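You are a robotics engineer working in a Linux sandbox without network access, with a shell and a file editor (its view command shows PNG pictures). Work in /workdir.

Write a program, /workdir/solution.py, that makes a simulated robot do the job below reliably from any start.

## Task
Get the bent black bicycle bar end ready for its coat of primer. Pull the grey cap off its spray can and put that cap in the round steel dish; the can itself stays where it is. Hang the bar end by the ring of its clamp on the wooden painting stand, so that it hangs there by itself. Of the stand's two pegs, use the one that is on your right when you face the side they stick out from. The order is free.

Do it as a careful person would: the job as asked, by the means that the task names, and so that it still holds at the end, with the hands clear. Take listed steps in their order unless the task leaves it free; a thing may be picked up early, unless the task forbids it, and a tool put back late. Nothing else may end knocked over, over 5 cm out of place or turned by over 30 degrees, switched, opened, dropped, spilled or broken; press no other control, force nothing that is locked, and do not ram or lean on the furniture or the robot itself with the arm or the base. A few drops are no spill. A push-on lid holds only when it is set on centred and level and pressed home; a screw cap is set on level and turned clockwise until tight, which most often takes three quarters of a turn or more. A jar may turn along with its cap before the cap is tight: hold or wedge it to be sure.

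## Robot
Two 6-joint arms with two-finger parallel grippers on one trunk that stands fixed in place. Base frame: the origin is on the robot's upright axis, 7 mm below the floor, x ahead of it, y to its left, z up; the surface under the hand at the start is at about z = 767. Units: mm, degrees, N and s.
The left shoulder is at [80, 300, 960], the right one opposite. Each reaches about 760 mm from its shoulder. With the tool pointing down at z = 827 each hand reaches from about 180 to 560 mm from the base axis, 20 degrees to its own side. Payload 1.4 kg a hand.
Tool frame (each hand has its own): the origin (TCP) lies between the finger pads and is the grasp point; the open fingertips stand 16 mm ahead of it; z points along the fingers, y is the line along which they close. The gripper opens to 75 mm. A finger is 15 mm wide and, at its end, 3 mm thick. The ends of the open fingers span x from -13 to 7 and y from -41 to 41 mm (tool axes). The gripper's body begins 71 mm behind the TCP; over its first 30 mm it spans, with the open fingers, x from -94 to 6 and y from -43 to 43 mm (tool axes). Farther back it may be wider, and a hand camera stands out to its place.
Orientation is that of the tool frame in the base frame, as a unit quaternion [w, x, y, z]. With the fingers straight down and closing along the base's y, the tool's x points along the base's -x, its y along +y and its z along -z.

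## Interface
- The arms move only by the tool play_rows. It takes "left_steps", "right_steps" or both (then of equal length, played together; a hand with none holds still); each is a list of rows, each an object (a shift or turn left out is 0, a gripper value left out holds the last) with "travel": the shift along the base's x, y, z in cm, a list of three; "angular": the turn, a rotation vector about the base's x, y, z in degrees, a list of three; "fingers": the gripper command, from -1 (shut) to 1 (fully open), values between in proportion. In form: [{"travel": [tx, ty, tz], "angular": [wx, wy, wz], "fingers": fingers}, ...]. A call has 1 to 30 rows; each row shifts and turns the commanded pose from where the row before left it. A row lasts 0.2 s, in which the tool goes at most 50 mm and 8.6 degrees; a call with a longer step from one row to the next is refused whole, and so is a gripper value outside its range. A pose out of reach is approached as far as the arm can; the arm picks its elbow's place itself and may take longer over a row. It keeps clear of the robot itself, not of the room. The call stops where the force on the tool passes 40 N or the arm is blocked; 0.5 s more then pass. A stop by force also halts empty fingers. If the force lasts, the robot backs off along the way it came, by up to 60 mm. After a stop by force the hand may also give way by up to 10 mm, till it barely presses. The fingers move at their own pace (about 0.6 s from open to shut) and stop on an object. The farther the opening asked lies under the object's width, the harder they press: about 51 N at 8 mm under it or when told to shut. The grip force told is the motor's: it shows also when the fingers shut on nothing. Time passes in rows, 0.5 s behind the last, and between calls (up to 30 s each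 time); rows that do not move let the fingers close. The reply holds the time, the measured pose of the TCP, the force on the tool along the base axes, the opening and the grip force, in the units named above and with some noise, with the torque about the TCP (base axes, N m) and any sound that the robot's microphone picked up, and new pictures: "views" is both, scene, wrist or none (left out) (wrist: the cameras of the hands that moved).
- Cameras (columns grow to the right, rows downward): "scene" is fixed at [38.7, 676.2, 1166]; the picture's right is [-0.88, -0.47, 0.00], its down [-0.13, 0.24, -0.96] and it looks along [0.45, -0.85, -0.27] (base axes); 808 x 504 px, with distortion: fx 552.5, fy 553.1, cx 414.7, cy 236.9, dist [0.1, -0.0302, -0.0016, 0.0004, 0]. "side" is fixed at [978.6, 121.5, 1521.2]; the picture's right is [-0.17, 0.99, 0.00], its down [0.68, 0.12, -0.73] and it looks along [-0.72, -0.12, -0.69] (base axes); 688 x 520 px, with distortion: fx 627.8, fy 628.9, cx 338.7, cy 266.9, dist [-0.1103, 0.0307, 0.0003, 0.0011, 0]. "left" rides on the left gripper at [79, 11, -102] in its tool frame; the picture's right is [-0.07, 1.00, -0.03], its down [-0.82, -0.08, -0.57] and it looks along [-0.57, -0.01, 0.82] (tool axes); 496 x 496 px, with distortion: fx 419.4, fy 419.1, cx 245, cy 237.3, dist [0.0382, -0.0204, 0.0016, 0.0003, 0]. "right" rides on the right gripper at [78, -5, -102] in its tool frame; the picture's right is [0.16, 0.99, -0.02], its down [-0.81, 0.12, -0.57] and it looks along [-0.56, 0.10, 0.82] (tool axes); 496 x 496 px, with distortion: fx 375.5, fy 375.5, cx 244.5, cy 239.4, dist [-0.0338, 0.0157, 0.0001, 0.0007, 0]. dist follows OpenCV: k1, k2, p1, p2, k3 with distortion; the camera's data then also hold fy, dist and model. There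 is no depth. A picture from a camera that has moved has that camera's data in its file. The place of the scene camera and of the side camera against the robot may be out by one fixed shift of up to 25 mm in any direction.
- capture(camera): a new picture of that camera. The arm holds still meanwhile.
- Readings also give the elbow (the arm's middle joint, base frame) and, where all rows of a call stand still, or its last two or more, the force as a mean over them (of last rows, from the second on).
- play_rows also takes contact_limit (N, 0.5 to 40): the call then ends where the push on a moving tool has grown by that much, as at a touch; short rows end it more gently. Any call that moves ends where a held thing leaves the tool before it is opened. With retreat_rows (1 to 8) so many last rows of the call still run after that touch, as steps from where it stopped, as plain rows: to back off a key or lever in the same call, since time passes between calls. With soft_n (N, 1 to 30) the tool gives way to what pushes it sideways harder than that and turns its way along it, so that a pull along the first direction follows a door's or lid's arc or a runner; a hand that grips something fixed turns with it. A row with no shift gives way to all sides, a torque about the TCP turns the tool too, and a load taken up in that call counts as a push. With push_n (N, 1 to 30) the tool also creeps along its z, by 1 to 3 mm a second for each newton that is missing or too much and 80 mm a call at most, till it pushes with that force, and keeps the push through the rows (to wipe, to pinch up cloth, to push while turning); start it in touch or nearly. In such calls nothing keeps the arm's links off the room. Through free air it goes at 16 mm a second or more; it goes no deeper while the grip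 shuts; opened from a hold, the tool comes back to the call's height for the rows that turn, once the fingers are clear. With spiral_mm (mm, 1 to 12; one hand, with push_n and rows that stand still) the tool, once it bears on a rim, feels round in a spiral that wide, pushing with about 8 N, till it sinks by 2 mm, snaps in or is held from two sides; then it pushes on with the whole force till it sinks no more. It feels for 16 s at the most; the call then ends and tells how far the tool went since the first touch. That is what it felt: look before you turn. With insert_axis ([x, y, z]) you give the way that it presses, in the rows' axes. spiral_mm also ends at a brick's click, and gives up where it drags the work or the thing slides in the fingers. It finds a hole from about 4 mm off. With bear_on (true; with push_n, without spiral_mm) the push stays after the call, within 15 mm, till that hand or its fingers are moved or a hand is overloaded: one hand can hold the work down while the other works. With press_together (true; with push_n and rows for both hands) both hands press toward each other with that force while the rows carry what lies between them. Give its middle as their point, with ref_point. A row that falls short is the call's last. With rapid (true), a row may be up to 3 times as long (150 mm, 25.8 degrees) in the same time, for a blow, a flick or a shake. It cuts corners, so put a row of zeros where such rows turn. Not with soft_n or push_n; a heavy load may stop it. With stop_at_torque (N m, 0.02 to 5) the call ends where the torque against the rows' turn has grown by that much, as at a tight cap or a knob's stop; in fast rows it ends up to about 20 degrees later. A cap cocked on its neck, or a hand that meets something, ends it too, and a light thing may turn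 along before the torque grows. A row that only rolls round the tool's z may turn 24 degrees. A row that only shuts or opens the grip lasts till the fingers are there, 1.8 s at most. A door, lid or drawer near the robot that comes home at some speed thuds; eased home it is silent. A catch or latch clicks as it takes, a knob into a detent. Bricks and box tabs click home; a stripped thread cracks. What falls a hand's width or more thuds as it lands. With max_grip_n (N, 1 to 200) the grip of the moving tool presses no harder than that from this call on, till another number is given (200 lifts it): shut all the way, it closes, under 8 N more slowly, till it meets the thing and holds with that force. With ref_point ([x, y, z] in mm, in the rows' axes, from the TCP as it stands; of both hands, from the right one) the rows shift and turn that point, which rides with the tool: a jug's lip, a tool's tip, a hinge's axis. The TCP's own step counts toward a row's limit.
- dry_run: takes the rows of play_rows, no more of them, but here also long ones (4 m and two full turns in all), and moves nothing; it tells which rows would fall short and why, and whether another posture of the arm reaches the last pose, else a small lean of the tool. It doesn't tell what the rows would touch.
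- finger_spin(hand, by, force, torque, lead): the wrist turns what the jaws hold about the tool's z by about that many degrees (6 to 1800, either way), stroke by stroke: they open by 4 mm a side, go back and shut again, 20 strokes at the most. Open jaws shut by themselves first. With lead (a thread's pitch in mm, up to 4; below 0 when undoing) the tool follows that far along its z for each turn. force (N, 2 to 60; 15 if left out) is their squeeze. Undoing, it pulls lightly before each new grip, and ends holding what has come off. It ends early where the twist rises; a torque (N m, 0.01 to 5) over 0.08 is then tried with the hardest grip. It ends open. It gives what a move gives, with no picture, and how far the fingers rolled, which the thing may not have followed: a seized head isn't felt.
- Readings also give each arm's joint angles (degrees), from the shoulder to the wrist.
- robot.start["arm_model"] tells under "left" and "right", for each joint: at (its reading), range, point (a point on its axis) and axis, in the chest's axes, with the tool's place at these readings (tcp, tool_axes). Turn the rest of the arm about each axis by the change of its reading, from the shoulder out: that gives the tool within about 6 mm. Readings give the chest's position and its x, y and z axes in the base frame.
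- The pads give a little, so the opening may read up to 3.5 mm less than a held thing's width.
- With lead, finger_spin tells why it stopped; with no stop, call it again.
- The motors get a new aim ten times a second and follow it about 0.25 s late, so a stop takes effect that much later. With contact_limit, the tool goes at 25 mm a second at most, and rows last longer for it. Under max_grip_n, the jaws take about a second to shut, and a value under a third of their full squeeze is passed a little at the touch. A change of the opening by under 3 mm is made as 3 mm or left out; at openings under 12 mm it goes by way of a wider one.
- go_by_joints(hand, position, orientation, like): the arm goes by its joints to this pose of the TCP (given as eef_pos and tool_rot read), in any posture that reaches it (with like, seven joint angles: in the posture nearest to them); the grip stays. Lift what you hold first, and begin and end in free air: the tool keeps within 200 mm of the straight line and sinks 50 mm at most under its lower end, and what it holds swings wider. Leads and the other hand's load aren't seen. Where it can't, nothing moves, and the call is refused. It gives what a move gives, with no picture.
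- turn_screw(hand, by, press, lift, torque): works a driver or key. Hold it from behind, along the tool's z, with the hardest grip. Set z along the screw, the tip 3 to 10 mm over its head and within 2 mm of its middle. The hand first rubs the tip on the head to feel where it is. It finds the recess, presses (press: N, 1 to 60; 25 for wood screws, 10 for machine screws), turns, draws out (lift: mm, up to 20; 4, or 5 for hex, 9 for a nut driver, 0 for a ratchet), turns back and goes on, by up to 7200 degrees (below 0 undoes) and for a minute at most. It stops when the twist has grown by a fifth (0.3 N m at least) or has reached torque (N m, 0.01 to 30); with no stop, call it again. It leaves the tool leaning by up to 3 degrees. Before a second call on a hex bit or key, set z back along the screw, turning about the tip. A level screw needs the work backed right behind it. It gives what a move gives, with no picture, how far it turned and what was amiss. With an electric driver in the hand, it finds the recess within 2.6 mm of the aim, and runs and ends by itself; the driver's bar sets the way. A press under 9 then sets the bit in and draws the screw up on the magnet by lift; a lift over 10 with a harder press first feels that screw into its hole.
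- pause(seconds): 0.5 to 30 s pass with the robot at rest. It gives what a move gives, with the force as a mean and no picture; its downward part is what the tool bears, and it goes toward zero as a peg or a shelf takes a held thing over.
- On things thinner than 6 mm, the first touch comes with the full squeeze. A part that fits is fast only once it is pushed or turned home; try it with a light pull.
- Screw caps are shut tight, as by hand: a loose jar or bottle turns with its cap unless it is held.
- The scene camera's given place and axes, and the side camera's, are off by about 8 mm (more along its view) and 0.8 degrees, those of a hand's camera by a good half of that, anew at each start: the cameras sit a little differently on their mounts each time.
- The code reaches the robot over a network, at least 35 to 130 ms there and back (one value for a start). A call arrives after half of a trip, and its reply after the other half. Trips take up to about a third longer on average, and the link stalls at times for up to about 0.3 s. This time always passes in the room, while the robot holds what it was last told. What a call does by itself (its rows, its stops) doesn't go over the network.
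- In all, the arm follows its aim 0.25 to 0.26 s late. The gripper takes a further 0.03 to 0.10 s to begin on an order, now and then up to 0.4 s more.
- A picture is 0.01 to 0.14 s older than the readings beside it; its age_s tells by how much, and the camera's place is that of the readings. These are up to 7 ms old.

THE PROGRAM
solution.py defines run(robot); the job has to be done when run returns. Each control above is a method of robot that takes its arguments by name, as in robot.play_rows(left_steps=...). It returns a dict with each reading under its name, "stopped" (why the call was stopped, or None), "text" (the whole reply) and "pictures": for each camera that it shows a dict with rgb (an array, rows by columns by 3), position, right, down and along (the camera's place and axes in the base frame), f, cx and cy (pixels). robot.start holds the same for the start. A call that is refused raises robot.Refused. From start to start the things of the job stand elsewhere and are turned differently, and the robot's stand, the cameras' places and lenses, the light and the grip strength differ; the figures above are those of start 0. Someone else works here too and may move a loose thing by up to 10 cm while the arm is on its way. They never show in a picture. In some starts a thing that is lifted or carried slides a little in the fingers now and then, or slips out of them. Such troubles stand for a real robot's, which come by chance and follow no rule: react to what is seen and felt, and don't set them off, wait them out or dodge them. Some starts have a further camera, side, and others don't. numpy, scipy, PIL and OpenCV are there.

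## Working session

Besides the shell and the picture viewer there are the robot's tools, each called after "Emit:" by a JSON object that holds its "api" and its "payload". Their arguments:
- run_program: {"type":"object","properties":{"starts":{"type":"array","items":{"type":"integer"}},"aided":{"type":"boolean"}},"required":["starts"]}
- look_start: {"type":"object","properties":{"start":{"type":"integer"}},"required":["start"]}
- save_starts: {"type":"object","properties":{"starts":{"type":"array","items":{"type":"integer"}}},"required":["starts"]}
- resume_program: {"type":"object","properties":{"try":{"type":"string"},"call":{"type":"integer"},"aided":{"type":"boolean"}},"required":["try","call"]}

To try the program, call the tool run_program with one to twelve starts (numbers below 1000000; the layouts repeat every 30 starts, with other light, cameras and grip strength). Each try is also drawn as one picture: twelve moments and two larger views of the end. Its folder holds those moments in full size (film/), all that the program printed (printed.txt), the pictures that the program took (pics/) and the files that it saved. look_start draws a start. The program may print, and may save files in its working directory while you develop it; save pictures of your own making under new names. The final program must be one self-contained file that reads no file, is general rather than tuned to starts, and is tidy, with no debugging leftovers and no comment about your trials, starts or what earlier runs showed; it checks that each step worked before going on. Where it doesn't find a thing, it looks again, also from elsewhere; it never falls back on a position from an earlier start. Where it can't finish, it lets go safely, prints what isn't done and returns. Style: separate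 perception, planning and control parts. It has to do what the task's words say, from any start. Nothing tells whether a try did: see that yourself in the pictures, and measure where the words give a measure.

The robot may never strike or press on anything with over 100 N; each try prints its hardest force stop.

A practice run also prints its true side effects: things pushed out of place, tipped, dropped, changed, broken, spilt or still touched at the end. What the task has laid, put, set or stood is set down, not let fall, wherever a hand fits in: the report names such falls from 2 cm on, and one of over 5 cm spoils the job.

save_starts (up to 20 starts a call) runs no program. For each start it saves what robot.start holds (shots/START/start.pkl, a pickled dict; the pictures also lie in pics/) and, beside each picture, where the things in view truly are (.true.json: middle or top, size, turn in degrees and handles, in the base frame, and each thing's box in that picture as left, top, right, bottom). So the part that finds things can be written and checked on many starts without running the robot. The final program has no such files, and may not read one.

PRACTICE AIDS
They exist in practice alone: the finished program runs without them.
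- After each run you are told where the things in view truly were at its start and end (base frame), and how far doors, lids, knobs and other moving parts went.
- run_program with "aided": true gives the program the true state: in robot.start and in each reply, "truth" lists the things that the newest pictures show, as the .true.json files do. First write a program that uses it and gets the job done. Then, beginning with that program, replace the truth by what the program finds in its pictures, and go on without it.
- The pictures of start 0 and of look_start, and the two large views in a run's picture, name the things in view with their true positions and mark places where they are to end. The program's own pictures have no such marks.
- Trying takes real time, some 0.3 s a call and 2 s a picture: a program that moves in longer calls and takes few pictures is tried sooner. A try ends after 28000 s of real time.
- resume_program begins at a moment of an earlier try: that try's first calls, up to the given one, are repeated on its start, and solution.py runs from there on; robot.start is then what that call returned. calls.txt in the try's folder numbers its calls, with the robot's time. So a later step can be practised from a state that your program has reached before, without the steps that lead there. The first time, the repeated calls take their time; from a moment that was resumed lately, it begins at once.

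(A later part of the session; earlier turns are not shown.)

Emit:
{"api": "run_program", "payload": {"starts": [271,242,243,245,246,248,249,250,251,252]}}

```text
start 271: the program ran to its end; ended at 527 s after 181 calls; force stops 0; side effects: none; picture: runs/028_start271/film.png
truly, at the start (base frame, mm): grey primer spray can middle [461.0, -39.0, 840.0], turned -65.0 degrees; grey primer can cap middle [461.0, -39.0, 931.0], turned -65.0 degrees; steel parts dish middle [586.0, -158.0, 774.0], turned -36.0 degrees; right bar end middle [386.0, 188.0, 766.0], turned -135.0 degrees; right dowel top [698.0, 54.0, 1012.0], turned -116.0 degrees; gloss blue spray can middle [345.0, 335.0, 840.0], turned -50.0 degrees; gloss blue can cap middle [345.0, 335.0, 931.0], turned -50.0 degrees; pinch bolt middle [470.0, 232.0, 773.0], turned -135.0 degrees; gloss red spray can middle [254.0, 415.0, 840.0], turned -105.0 degrees; gloss red can cap middle [254.0, 415.0, 931.0], turned -105.0 degrees; blue rag middle [568.0, 377.0, 753.0], its own corners [[462.0, 371.0, 753.0], [573.0, 272.0, 753.0], [672.0, 383.0, 753.0], [562.0, 482.0, 753.0]], 100% lying open; painting stand middle [729.0, 117.0, 897.0], turned -116.0 degrees; polishing mop middle [754.0, -124.0, 775.0], turned -15.0 degrees; bar of polishing compound middle [804.0, -393.0, 765.0], turned -41.0 degrees
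truly, at the end (base frame, mm): grey primer spray can middle [462.0, -39.0, 840.0], turned -64.0 degrees; grey primer can cap middle [591.0, -158.0, 790.0], turned -124.0 degrees; steel parts dish middle [586.0, -158.0, 774.0], turned -36.0 degrees; right bar end middle [677.0, 66.0, 933.0], turned 127.0 degrees; right dowel top [698.0, 54.0, 1012.0], turned -116.0 degrees; gloss red can cap middle [254.0, 415.0, 931.0], turned -105.0 degrees; gloss blue can cap middle [345.0, 335.0, 931.0], turned -50.0 degrees; gloss red spray can middle [254.0, 415.0, 840.0], turned -105.0 degrees; gloss blue spray can middle [345.0, 335.0, 840.0], turned -50.0 degrees; grey primer spray nozzle middle [462.0, -39.0, 937.0], slid to -0.0 (shut 0.0, open 3.0); blue rag middle [568.0, 377.0, 753.0], its own corners [[462.0, 371.0, 753.0], [573.0, 272.0, 753.0], [672.0, 383.0, 753.0], [562.0, 482.0, 753.0]], 100% lying open
truly, parts that move: grey primer spray nozzle slides from 0 (shut) to 3 (open) mm: -0 at the start, -0 to -0 on the way, -0 at the end
The job is done.

start 242: the program ran to its end; ended at 509 s after 178 calls; force stops 0; side effects: none; picture: runs/028_start242/film.png
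truly, at the start (base frame, mm): grey primer spray can middle [489.0, -18.0, 839.0], turned -6.0 degrees; grey primer can cap middle [489.0, -18.0, 931.0], turned -6.0 degrees; steel parts dish middle [379.0, -242.0, 772.0], turned -54.0 degrees; right bar end middle [498.0, 202.0, 766.0], turned 176.0 degrees; right dowel top [647.0, -101.0, 1012.0], turned -159.0 degrees; polishing mop middle [508.0, -318.0, 775.0], turned -46.0 degrees; gloss blue spray can middle [583.0, 343.0, 839.0], turned -124.0 degrees; gloss blue can cap middle [583.0, 343.0, 931.0], turned -124.0 degrees; bar of polishing compound middle [361.0, -487.0, 764.0], turned -92.0 degrees; pinch bolt middle [586.0, 168.0, 773.0], turned 176.0 degrees; hex key middle [292.0, -487.0, 754.0], turned -96.0 degrees; gloss red spray can middle [596.0, 468.0, 839.0], turned -125.0 degrees; gloss red can cap middle [596.0, 468.0, 931.0], turned -125.0 degrees; sanding block middle [407.0, -620.0, 767.0], turned -58.0 degrees; painting stand middle [712.0, -76.0, 897.0], turned -159.0 degrees; blue rag middle [780.0, 207.0, 753.0], its own corners [[704.0, 281.0, 753.0], [706.0, 132.0, 753.0], [855.0, 134.0, 753.0], [854.0, 282.0, 753.0]], 100% lying open
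truly, at the end (base frame, mm): grey primer spray can middle [489.0, -19.0, 839.0], turned -6.0 degrees; grey primer can cap middle [385.0, -240.0, 788.0], turned -30.0 degrees; steel parts dish middle [379.0, -242.0, 772.0], turned -54.0 degrees; right bar end middle [647.0, -96.0, 931.0], turned 66.0 degrees; right dowel top [647.0, -101.0, 1012.0], turned -159.0 degrees; gloss blue can cap middle [583.0, 343.0, 931.0], turned -124.0 degrees; bar of polishing compound middle [361.0, -487.0, 764.0], turned -92.0 degrees; hex key middle [292.0, -487.0, 754.0], turned -96.0 degrees; gloss red can cap middle [596.0, 468.0, 931.0], turned -125.0 degrees; gloss blue spray can middle [583.0, 343.0, 839.0], turned -124.0 degrees; polishing mop middle [508.0, -318.0, 775.0], turned -46.0 degrees; gloss red spray can middle [596.0, 468.0, 839.0], turned -125.0 degrees; sanding block middle [407.0, -620.0, 767.0], turned -58.0 degrees; grey primer spray nozzle middle [489.0, -19.0, 937.0], slid to -0.0 (shut 0.0, open 3.0); pinch bolt middle [653.0, -126.0, 1021.0], turned 67.0 degrees
truly, parts that move: grey primer spray nozzle slides from 0 (shut) to 3 (open) mm: -0 at the start, -0 to -0 on the way, -0 at the end; table vice screw turns from -634 (shut) to 2336 (open) degrees: 0 at the start, 0 to 0 on the way, 0 at the end
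The job is done.

start 243: the program ran to its end; ended at 403 s after 146 calls; force stops 0; side effects: none; picture: runs/028_start243/film.png
truly, at the start (base frame, mm): grey primer spray can middle [361.0, 70.0, 846.0], turned -7.0 degrees; grey primer can cap middle [361.0, 70.0, 937.0], turned -7.0 degrees; steel parts dish middle [462.0, -73.0, 778.0], turned -90.0 degrees; right bar end middle [536.0, 245.0, 773.0], turned 178.0 degrees; right dowel top [666.0, -78.0, 1019.0], turned -161.0 degrees; bar of polishing compound middle [383.0, -446.0, 771.0], turned -93.0 degrees; hex key middle [310.0, -470.0, 761.0], turned -116.0 degrees; gloss blue spray can middle [629.0, 358.0, 846.0], turned -38.0 degrees; gloss blue can cap middle [629.0, 358.0, 937.0], turned -38.0 degrees; pinch bolt middle [624.0, 213.0, 779.0], turned 178.0 degrees; polishing mop middle [642.0, -305.0, 781.0], turned -152.0 degrees; gloss red spray can middle [639.0, 475.0, 846.0], turned -132.0 degrees; gloss red can cap middle [639.0, 475.0, 937.0], turned -132.0 degrees; sanding block middle [388.0, -598.0, 773.0], turned -97.0 degrees; painting stand middle [732.0, -56.0, 903.0], turned -161.0 degrees; blue rag middle [814.0, 221.0, 759.0], its own corners [[740.0, 297.0, 759.0], [738.0, 148.0, 759.0], [887.0, 146.0, 759.0], [889.0, 294.0, 759.0]], 100% lying open
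truly, at the end (base frame, mm): grey primer spray can middle [361.0, 70.0, 846.0], turned -6.0 degrees; grey primer can cap middle [468.0, -72.0, 794.0], turned -74.0 degrees; steel parts dish middle [462.0, -73.0, 778.0], turned -90.0 degrees; right bar end middle [660.0, -57.0, 939.0], turned 66.0 degrees; right dowel top [666.0, -78.0, 1019.0], turned -161.0 degrees; bar of polishing compound middle [383.0, -446.0, 771.0], turned -93.0 degrees; hex key middle [310.0, -470.0, 761.0], turned -116.0 degrees; grey primer spray nozzle middle [361.0, 70.0, 943.0], slid to -0.0 (shut 0.0, open 3.0); gloss blue can cap middle [629.0, 358.0, 937.0], turned -38.0 degrees; sanding block middle [388.0, -598.0, 773.0], turned -97.0 degrees; gloss red can cap middle [639.0, 475.0, 937.0], turned -132.0 degrees; gloss blue spray can middle [629.0, 358.0, 846.0], turned -38.0 degrees; gloss red spray can middle [639.0, 475.0, 846.0], turned -132.0 degrees
truly, parts that move: grey primer spray nozzle slides from 0 (shut) to 3 (open) mm: -0 at the start, -0 to -0 on the way, -0 at the end; drill table slides from 0 (shut) to 200 (open) mm: -0 at the start, -0 to -0 on the way, -0 at the end
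The job is done.

start 245: the program ran to its end; ended at 440 s after 154 calls; force stops 0; side effects: none; picture: runs/028_start245/film.png
truly, at the start (base frame, mm): grey primer spray can middle [444.0, 136.0, 840.0], turned -24.0 degrees; grey primer can cap middle [444.0, 136.0, 932.0], turned -24.0 degrees; steel parts dish middle [313.0, -183.0, 775.0], turned 127.0 degrees; right bar end middle [451.0, 271.0, 767.0], turned -174.0 degrees; right dowel top [611.0, -2.0, 1013.0], turned -154.0 degrees; bar of polishing compound middle [408.0, -418.0, 765.0], turned -89.0 degrees; hex key middle [337.0, -380.0, 755.0], turned -134.0 degrees; gloss blue spray can middle [520.0, 414.0, 840.0], turned -78.0 degrees; gloss blue can cap middle [520.0, 414.0, 932.0], turned -78.0 degrees; pinch bolt middle [543.0, 253.0, 774.0], turned -174.0 degrees; polishing mop middle [613.0, -217.0, 776.0], turned -138.0 degrees; gloss red spray can middle [525.0, 541.0, 840.0], turned -84.0 degrees; gloss red can cap middle [525.0, 541.0, 932.0], turned -84.0 degrees; sanding block middle [360.0, -595.0, 768.0], turned -75.0 degrees; blue rag middle [722.0, 311.0, 754.0], its own corners [[637.0, 376.0, 754.0], [657.0, 228.0, 754.0], [805.0, 248.0, 754.0], [786.0, 394.0, 754.0]], 100% lying open; painting stand middle [674.0, 29.0, 898.0], turned -154.0 degrees
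truly, at the end (base frame, mm): grey primer spray can middle [444.0, 136.0, 840.0], turned -25.0 degrees; grey primer can cap middle [316.0, -183.0, 790.0], turned -3.0 degrees; steel parts dish middle [313.0, -183.0, 775.0], turned 127.0 degrees; right bar end middle [611.0, 3.0, 932.0], turned 88.0 degrees; right dowel top [611.0, -2.0, 1013.0], turned -154.0 degrees; gloss blue can cap middle [520.0, 414.0, 932.0], turned -78.0 degrees; hex key middle [337.0, -380.0, 755.0], turned -134.0 degrees; grey primer spray nozzle middle [444.0, 136.0, 938.0], slid to -0.0 (shut 0.0, open 3.0); bar of polishing compound middle [408.0, -418.0, 765.0], turned -89.0 degrees; gloss red can cap middle [525.0, 541.0, 932.0], turned -84.0 degrees; gloss blue spray can middle [520.0, 414.0, 840.0], turned -78.0 degrees; gloss red spray can middle [525.0, 541.0, 840.0], turned -84.0 degrees; sanding block middle [360.0, -595.0, 768.0], turned -75.0 degrees
truly, parts that move: table vice screw turns from -634 (shut) to 2336 (open) degrees: 0 at the start, 0 to 0 on the way, 0 at the end; grey primer spray nozzle slides from 0 (shut) to 3 (open) mm: -0 at the start, -0 to -0 on the way, -0 at the end; table vice jaw slides from -7 (shut) to 26 (open) mm: 0 at the start, 0 to 0 on the way, 0 at the end
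The job is done.

start 246: the program ran to its end; ended at 477 s after 170 calls; force stops 0; side effects: none; picture: runs/028_start246/film.png
truly, at the start (base frame, mm): grey primer spray can middle [459.0, -89.0, 838.0], turned 139.0 degrees; grey primer can cap middle [459.0, -89.0, 929.0], turned 139.0 degrees; steel parts dish middle [409.0, -343.0, 772.0], turned -47.0 degrees; right bar end middle [481.0, 180.0, 764.0], turned -178.0 degrees; right dowel top [647.0, -105.0, 1010.0], turned -159.0 degrees; gloss blue can cap middle [539.0, 327.0, 929.0], turned -144.0 degrees; gloss blue spray can middle [539.0, 327.0, 838.0], turned -144.0 degrees; gloss red can cap middle [537.0, 439.0, 929.0], turned -77.0 degrees; gloss red spray can middle [537.0, 439.0, 838.0], turned -77.0 degrees; polishing mop middle [568.0, -344.0, 773.0], turned -58.0 degrees; pinch bolt middle [571.0, 155.0, 771.0], turned -178.0 degrees; bar of polishing compound middle [445.0, -524.0, 763.0], turned -81.0 degrees; hex key middle [375.0, -572.0, 753.0], turned 95.0 degrees; painting stand middle [712.0, -80.0, 895.0], turned -159.0 degrees; blue rag middle [752.0, 221.0, 751.0], its own corners [[666.0, 283.0, 751.0], [689.0, 136.0, 751.0], [837.0, 159.0, 751.0], [814.0, 305.0, 751.0]], 100% lying open; sanding block middle [427.0, -706.0, 765.0], turned -114.0 degrees
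truly, at the end (base frame, mm): grey primer spray can middle [459.0, -89.0, 838.0], turned 139.0 degrees; grey primer can cap middle [408.0, -345.0, 787.0], turned 102.0 degrees; steel parts dish middle [409.0, -343.0, 772.0], turned -47.0 degrees; right bar end middle [645.0, -92.0, 930.0], turned 65.0 degrees; right dowel top [647.0, -105.0, 1010.0], turned -159.0 degrees; gloss blue can cap middle [539.0, 327.0, 929.0], turned -144.0 degrees; gloss red can cap middle [537.0, 439.0, 929.0], turned -77.0 degrees; gloss blue spray can middle [539.0, 327.0, 838.0], turned -144.0 degrees; gloss red spray can middle [537.0, 439.0, 838.0], turned -77.0 degrees; grey primer spray nozzle middle [459.0, -89.0, 935.0], slid to -0.0 (shut 0.0, open 3.0); hex key middle [375.0, -572.0, 753.0], turned 95.0 degrees; bar of polishing compound middle [445.0, -524.0, 763.0], turned -81.0 degrees; polishing mop middle [568.0, -344.0, 773.0], turned -58.0 degrees; pinch bolt middle [649.0, -122.0, 1019.0], turned 65.0 degrees
truly, parts that move: grey primer spray nozzle slides from 0 (shut) to 3 (open) mm: -0 at the start, -0 to -0 on the way, -0 at the end; table vice screw turns from -634 (shut) to 2336 (open) degrees: 0 at the start, 0 to 0 on the way, 0 at the end
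The job is done.

start 248: the program ran to its end; ended at 454 s after 156 calls; force stops 0; side effects: none; picture: runs/028_start248/film.png
truly, at the start (base frame, mm): grey primer spray can middle [398.0, 203.0, 857.0], turned -171.0 degrees; grey primer can cap middle [398.0, 203.0, 949.0], turned -171.0 degrees; steel parts dish middle [451.0, -131.0, 791.0], turned -172.0 degrees; right bar end middle [486.0, 324.0, 784.0], turned 177.0 degrees; right dowel top [646.0, 35.0, 1030.0], turned -153.0 degrees; pinch bolt middle [574.0, 291.0, 791.0], turned 177.0 degrees; bar of polishing compound middle [445.0, -392.0, 782.0], turned -88.0 degrees; hex key middle [348.0, -363.0, 772.0], turned -68.0 degrees; gloss blue spray can middle [550.0, 468.0, 857.0], turned -49.0 degrees; gloss blue can cap middle [550.0, 468.0, 949.0], turned -49.0 degrees; polishing mop middle [588.0, -276.0, 793.0], turned -128.0 degrees; sanding block middle [498.0, -531.0, 785.0], turned -60.0 degrees; blue rag middle [753.0, 348.0, 771.0], its own corners [[667.0, 411.0, 771.0], [690.0, 263.0, 771.0], [837.0, 286.0, 771.0], [816.0, 432.0, 771.0]], 100% lying open; gloss red spray can middle [551.0, 585.0, 857.0], turned -121.0 degrees; gloss red can cap middle [551.0, 585.0, 949.0], turned -121.0 degrees; painting stand middle [708.0, 68.0, 915.0], turned -153.0 degrees
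truly, at the end (base frame, mm): grey primer spray can middle [398.0, 203.0, 857.0], turned -171.0 degrees; grey primer can cap middle [459.0, -132.0, 806.0], turned -143.0 degrees; steel parts dish middle [451.0, -131.0, 791.0], turned -172.0 degrees; right bar end middle [637.0, 58.0, 950.0], turned 69.0 degrees; right dowel top [646.0, 35.0, 1030.0], turned -153.0 degrees; grey primer spray nozzle middle [398.0, 203.0, 955.0], slid to -0.0 (shut 0.0, open 3.0); hex key middle [348.0, -363.0, 772.0], turned -68.0 degrees; gloss blue can cap middle [550.0, 468.0, 949.0], turned -49.0 degrees; bar of polishing compound middle [445.0, -392.0, 782.0], turned -88.0 degrees; gloss blue spray can middle [550.0, 468.0, 857.0], turned -49.0 degrees; gloss red can cap middle [551.0, 585.0, 949.0], turned -121.0 degrees; sanding block middle [498.0, -531.0, 785.0], turned -60.0 degrees; gloss red spray can middle [551.0, 585.0, 857.0], turned -121.0 degrees; polishing mop middle [588.0, -276.0, 793.0], turned -128.0 degrees
truly, parts that move: table vice screw turns from -634 (shut) to 2336 (open) degrees: 0 at the start, 0 to 0 on the way, 0 at the end; grey primer spray nozzle slides from 0 (shut) to 3 (open) mm: -0 at the start, -0 to -0 on the way, -0 at the end; drill table slides from 0 (shut) to 200 (open) mm: -0 at the start, -0 to -0 on the way, -0 at the end
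The job is done.

start 249: the program ran to its end; ended at 429 s after 153 calls; force stops 0; side effects: none; picture: runs/028_start249/film.png
truly, at the start (base frame, mm): grey primer spray can middle [470.0, 148.0, 849.0], turned 165.0 degrees; grey primer can cap middle [470.0, 148.0, 941.0], turned 165.0 degrees; steel parts dish middle [419.0, -203.0, 783.0], turned -154.0 degrees; right bar end middle [529.0, 244.0, 776.0], turned -176.0 degrees; right dowel top [695.0, -40.0, 1022.0], turned -159.0 degrees; hex key middle [396.0, -471.0, 764.0], turned -112.0 degrees; bar of polishing compound middle [507.0, -456.0, 774.0], turned -82.0 degrees; gloss blue spray can middle [604.0, 398.0, 849.0], turned -143.0 degrees; gloss blue can cap middle [604.0, 398.0, 941.0], turned -143.0 degrees; pinch bolt middle [621.0, 223.0, 783.0], turned -176.0 degrees; gloss red spray can middle [575.0, 509.0, 849.0], turned -49.0 degrees; gloss red can cap middle [575.0, 509.0, 941.0], turned -49.0 degrees; polishing mop middle [693.0, -259.0, 785.0], turned -63.0 degrees; sanding block middle [522.0, -648.0, 777.0], turned -52.0 degrees; blue rag middle [796.0, 285.0, 763.0], its own corners [[710.0, 347.0, 763.0], [735.0, 199.0, 763.0], [882.0, 224.0, 763.0], [858.0, 370.0, 763.0]], 100% lying open
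truly, at the end (base frame, mm): grey primer spray can middle [470.0, 148.0, 849.0], turned 165.0 degrees; grey primer can cap middle [425.0, -208.0, 798.0], turned 136.0 degrees; steel parts dish middle [419.0, -203.0, 783.0], turned -154.0 degrees; right bar end middle [686.0, -9.0, 943.0], turned 64.0 degrees; right dowel top [695.0, -40.0, 1022.0], turned -159.0 degrees; grey primer spray nozzle middle [470.0, 148.0, 947.0], slid to -0.0 (shut 0.0, open 3.0); hex key middle [396.0, -471.0, 764.0], turned -112.0 degrees; gloss blue can cap middle [604.0, 398.0, 941.0], turned -143.0 degrees; gloss red can cap middle [575.0, 509.0, 941.0], turned -49.0 degrees; bar of polishing compound middle [507.0, -456.0, 774.0], turned -82.0 degrees; gloss blue spray can middle [604.0, 398.0, 849.0], turned -143.0 degrees; gloss red spray can middle [575.0, 509.0, 849.0], turned -49.0 degrees
truly, parts that move: table vice screw turns from -634 (shut) to 2336 (open) degrees: 0 at the start, 0 to 0 on the way, 0 at the end; grey primer spray nozzle slides from 0 (shut) to 3 (open) mm: -0 at the start, -0 to -0 on the way, -0 at the end; table vice jaw slides from -7 (shut) to 26 (open) mm: 0 at the start, 0 to 0 on the way, 0 at the end
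The job is done.

start 250: the program ran to its end; ended at 505 s after 171 calls; force stops 0; side effects: none; picture: runs/028_start250/film.png
truly, at the start (base frame, mm): grey primer spray can middle [415.0, -66.0, 842.0], turned 157.0 degrees; grey primer can cap middle [415.0, -66.0, 934.0], turned 157.0 degrees; steel parts dish middle [338.0, -256.0, 777.0], turned -78.0 degrees; right bar end middle [484.0, 177.0, 769.0], turned 170.0 degrees; right dowel top [621.0, -135.0, 1015.0], turned -159.0 degrees; polishing mop middle [481.0, -373.0, 778.0], turned -142.0 degrees; gloss blue spray can middle [577.0, 308.0, 842.0], turned -121.0 degrees; gloss blue can cap middle [577.0, 308.0, 934.0], turned -121.0 degrees; gloss red spray can middle [587.0, 423.0, 842.0], turned -56.0 degrees; gloss red can cap middle [587.0, 423.0, 934.0], turned -56.0 degrees; bar of polishing compound middle [350.0, -514.0, 767.0], turned -95.0 degrees; hex key middle [268.0, -471.0, 757.0], turned -130.0 degrees; pinch bolt middle [568.0, 133.0, 775.0], turned 170.0 degrees; painting stand middle [686.0, -110.0, 900.0], turned -159.0 degrees; sanding block middle [297.0, -677.0, 770.0], turned -133.0 degrees; blue rag middle [768.0, 164.0, 756.0], its own corners [[692.0, 238.0, 756.0], [694.0, 89.0, 756.0], [843.0, 91.0, 756.0], [842.0, 239.0, 756.0]], 100% lying open
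truly, at the end (base frame, mm): grey primer spray can middle [415.0, -66.0, 842.0], turned 157.0 degrees; grey primer can cap middle [341.0, -252.0, 792.0], turned 162.0 degrees; steel parts dish middle [338.0, -256.0, 777.0], turned -78.0 degrees; right bar end middle [617.0, -117.0, 935.0], turned 73.0 degrees; right dowel top [621.0, -135.0, 1015.0], turned -159.0 degrees; hex key middle [268.0, -471.0, 757.0], turned -130.0 degrees; gloss blue can cap middle [577.0, 308.0, 934.0], turned -121.0 degrees; gloss red can cap middle [587.0, 423.0, 934.0], turned -56.0 degrees; bar of polishing compound middle [350.0, -514.0, 767.0], turned -95.0 degrees; grey primer spray nozzle middle [415.0, -66.0, 940.0], slid to -0.0 (shut 0.0, open 3.0); polishing mop middle [481.0, -373.0, 778.0], turned -142.0 degrees; gloss blue spray can middle [577.0, 308.0, 842.0], turned -121.0 degrees; gloss red spray can middle [587.0, 423.0, 842.0], turned -56.0 degrees; pinch bolt middle [622.0, -147.0, 1024.0], turned 73.0 degrees; sanding block middle [297.0, -677.0, 770.0], turned -133.0 degrees
truly, parts that move: table vice screw turns from -634 (shut) to 2336 (open) degrees: 0 at the start, 0 to 0 on the way, 0 at the end; grey primer spray nozzle slides from 0 (shut) to 3 (open) mm: -0 at the start, -0 to -0 on the way, -0 at the end; table vice jaw slides from -7 (shut) to 26 (open) mm: 0 at the start, 0 to 0 on the way, 0 at the end
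The job is done.

start 251: the program ran to its end; ended at 503 s after 172 calls; force stops 0; side effects: none; picture: runs/028_start251/film.png
truly, at the start (base frame, mm): grey primer spray can middle [391.0, -39.0, 851.0], turned 134.0 degrees; grey primer can cap middle [391.0, -39.0, 942.0], turned 134.0 degrees; steel parts dish middle [388.0, -205.0, 783.0], turned -1.0 degrees; right bar end middle [454.0, 318.0, 778.0], turned -174.0 degrees; right dowel top [630.0, 24.0, 1024.0], turned -155.0 degrees; bar of polishing compound middle [459.0, -394.0, 776.0], turned -84.0 degrees; hex key middle [376.0, -389.0, 766.0], turned -75.0 degrees; pinch bolt middle [546.0, 299.0, 784.0], turned -174.0 degrees; gloss blue spray can middle [536.0, 472.0, 851.0], turned -137.0 degrees; gloss blue can cap middle [536.0, 472.0, 942.0], turned -137.0 degrees; sanding block middle [433.0, -532.0, 778.0], turned -124.0 degrees; polishing mop middle [606.0, -149.0, 787.0], turned -103.0 degrees; gloss red spray can middle [516.0, 565.0, 851.0], turned -44.0 degrees; gloss red can cap middle [516.0, 565.0, 942.0], turned -44.0 degrees; blue rag middle [734.0, 359.0, 764.0], its own corners [[646.0, 419.0, 764.0], [674.0, 272.0, 764.0], [821.0, 301.0, 764.0], [793.0, 446.0, 764.0]], 100% lying open; masking tape middle [443.0, -692.0, 775.0], turned -105.0 degrees
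truly, at the end (base frame, mm): grey primer spray can middle [391.0, -39.0, 851.0], turned 135.0 degrees; grey primer can cap middle [383.0, -207.0, 799.0], turned 66.0 degrees; steel parts dish middle [388.0, -205.0, 783.0], turned -1.0 degrees; right bar end middle [622.0, 45.0, 944.0], turned 87.0 degrees; right dowel top [630.0, 24.0, 1024.0], turned -155.0 degrees; gloss blue can cap middle [536.0, 472.0, 942.0], turned -137.0 degrees; hex key middle [376.0, -389.0, 766.0], turned -75.0 degrees; gloss red can cap middle [516.0, 565.0, 942.0], turned -44.0 degrees; bar of polishing compound middle [459.0, -394.0, 776.0], turned -84.0 degrees; gloss blue spray can middle [536.0, 472.0, 851.0], turned -137.0 degrees; sanding block middle [433.0, -532.0, 778.0], turned -124.0 degrees; grey primer spray nozzle middle [391.0, -39.0, 949.0], slid to -0.0 (shut 0.0, open 3.0); gloss red spray can middle [516.0, 565.0, 851.0], turned -44.0 degrees
truly, parts that move: grey primer spray nozzle slides from 0 (shut) to 3 (open) mm: -0 at the start, -0 to -0 on the way, -0 at the end; table vice screw turns from -634 (shut) to 2336 (open) degrees: 0 at the start, 0 to 0 on the way, 0 at the end; table vice jaw slides from -7 (shut) to 26 (open) mm: 0 at the start, 0 to 0 on the way, 0 at the end; drill table slides from 0 (shut) to 200 (open) mm: -0 at the start, -0 to -0 on the way, -0 at the end
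The job is done.

start 252: the program ran to its end; ended at 423 s after 150 calls; force stops 0; side effects: none; picture: runs/028_start252/film.png
truly, at the start (base frame, mm): grey primer spray can middle [463.0, -75.0, 853.0], turned -167.0 degrees; grey primer can cap middle [463.0, -75.0, 944.0], turned -167.0 degrees; steel parts dish middle [456.0, -228.0, 785.0], turned 162.0 degrees; right bar end middle [538.0, 207.0, 780.0], turned -174.0 degrees; right dowel top [734.0, -58.0, 1026.0], turned -159.0 degrees; hex key middle [452.0, -482.0, 768.0], turned -76.0 degrees; gloss blue spray can middle [623.0, 367.0, 853.0], turned -35.0 degrees; gloss blue can cap middle [623.0, 367.0, 944.0], turned -35.0 degrees; bar of polishing compound middle [536.0, -507.0, 778.0], turned -83.0 degrees; gloss red spray can middle [596.0, 482.0, 853.0], turned -121.0 degrees; pinch bolt middle [631.0, 189.0, 786.0], turned -174.0 degrees; gloss red can cap middle [596.0, 482.0, 944.0], turned -121.0 degrees; polishing mop middle [706.0, -285.0, 789.0], turned -119.0 degrees; sanding block middle [612.0, -640.0, 781.0], turned -102.0 degrees; blue rag middle [822.0, 250.0, 766.0], its own corners [[734.0, 309.0, 766.0], [763.0, 163.0, 766.0], [909.0, 192.0, 766.0], [881.0, 337.0, 766.0]], 100% lying open
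truly, at the end (base frame, mm): grey primer spray can middle [463.0, -75.0, 853.0], turned -167.0 degrees; grey primer can cap middle [460.0, -228.0, 801.0], turned 115.0 degrees; steel parts dish middle [456.0, -228.0, 785.0], turned 162.0 degrees; right bar end middle [728.0, -37.0, 946.0], turned 65.0 degrees; right dowel top [734.0, -58.0, 1026.0], turned -159.0 degrees; gloss red can cap middle [596.0, 482.0, 944.0], turned -121.0 degrees; hex key middle [452.0, -482.0, 768.0], turned -76.0 degrees; gloss blue can cap middle [623.0, 367.0, 944.0], turned -35.0 degrees; grey primer spray nozzle middle [463.0, -75.0, 951.0], slid to -0.0 (shut 0.0, open 3.0); gloss red spray can middle [596.0, 482.0, 853.0], turned -121.0 degrees; gloss blue spray can middle [623.0, 367.0, 853.0], turned -35.0 degrees; bar of polishing compound middle [536.0, -507.0, 778.0], turned -83.0 degrees
truly, parts that move: grey primer spray nozzle slides from 0 (shut) to 3 (open) mm: -0 at the start, -0 to -0 on the way, -0 at the end; table vice screw turns from -634 (shut) to 2336 (open) degrees: 0 at the start, 0 to 0 on the way, 0 at the end
The job is done.
```

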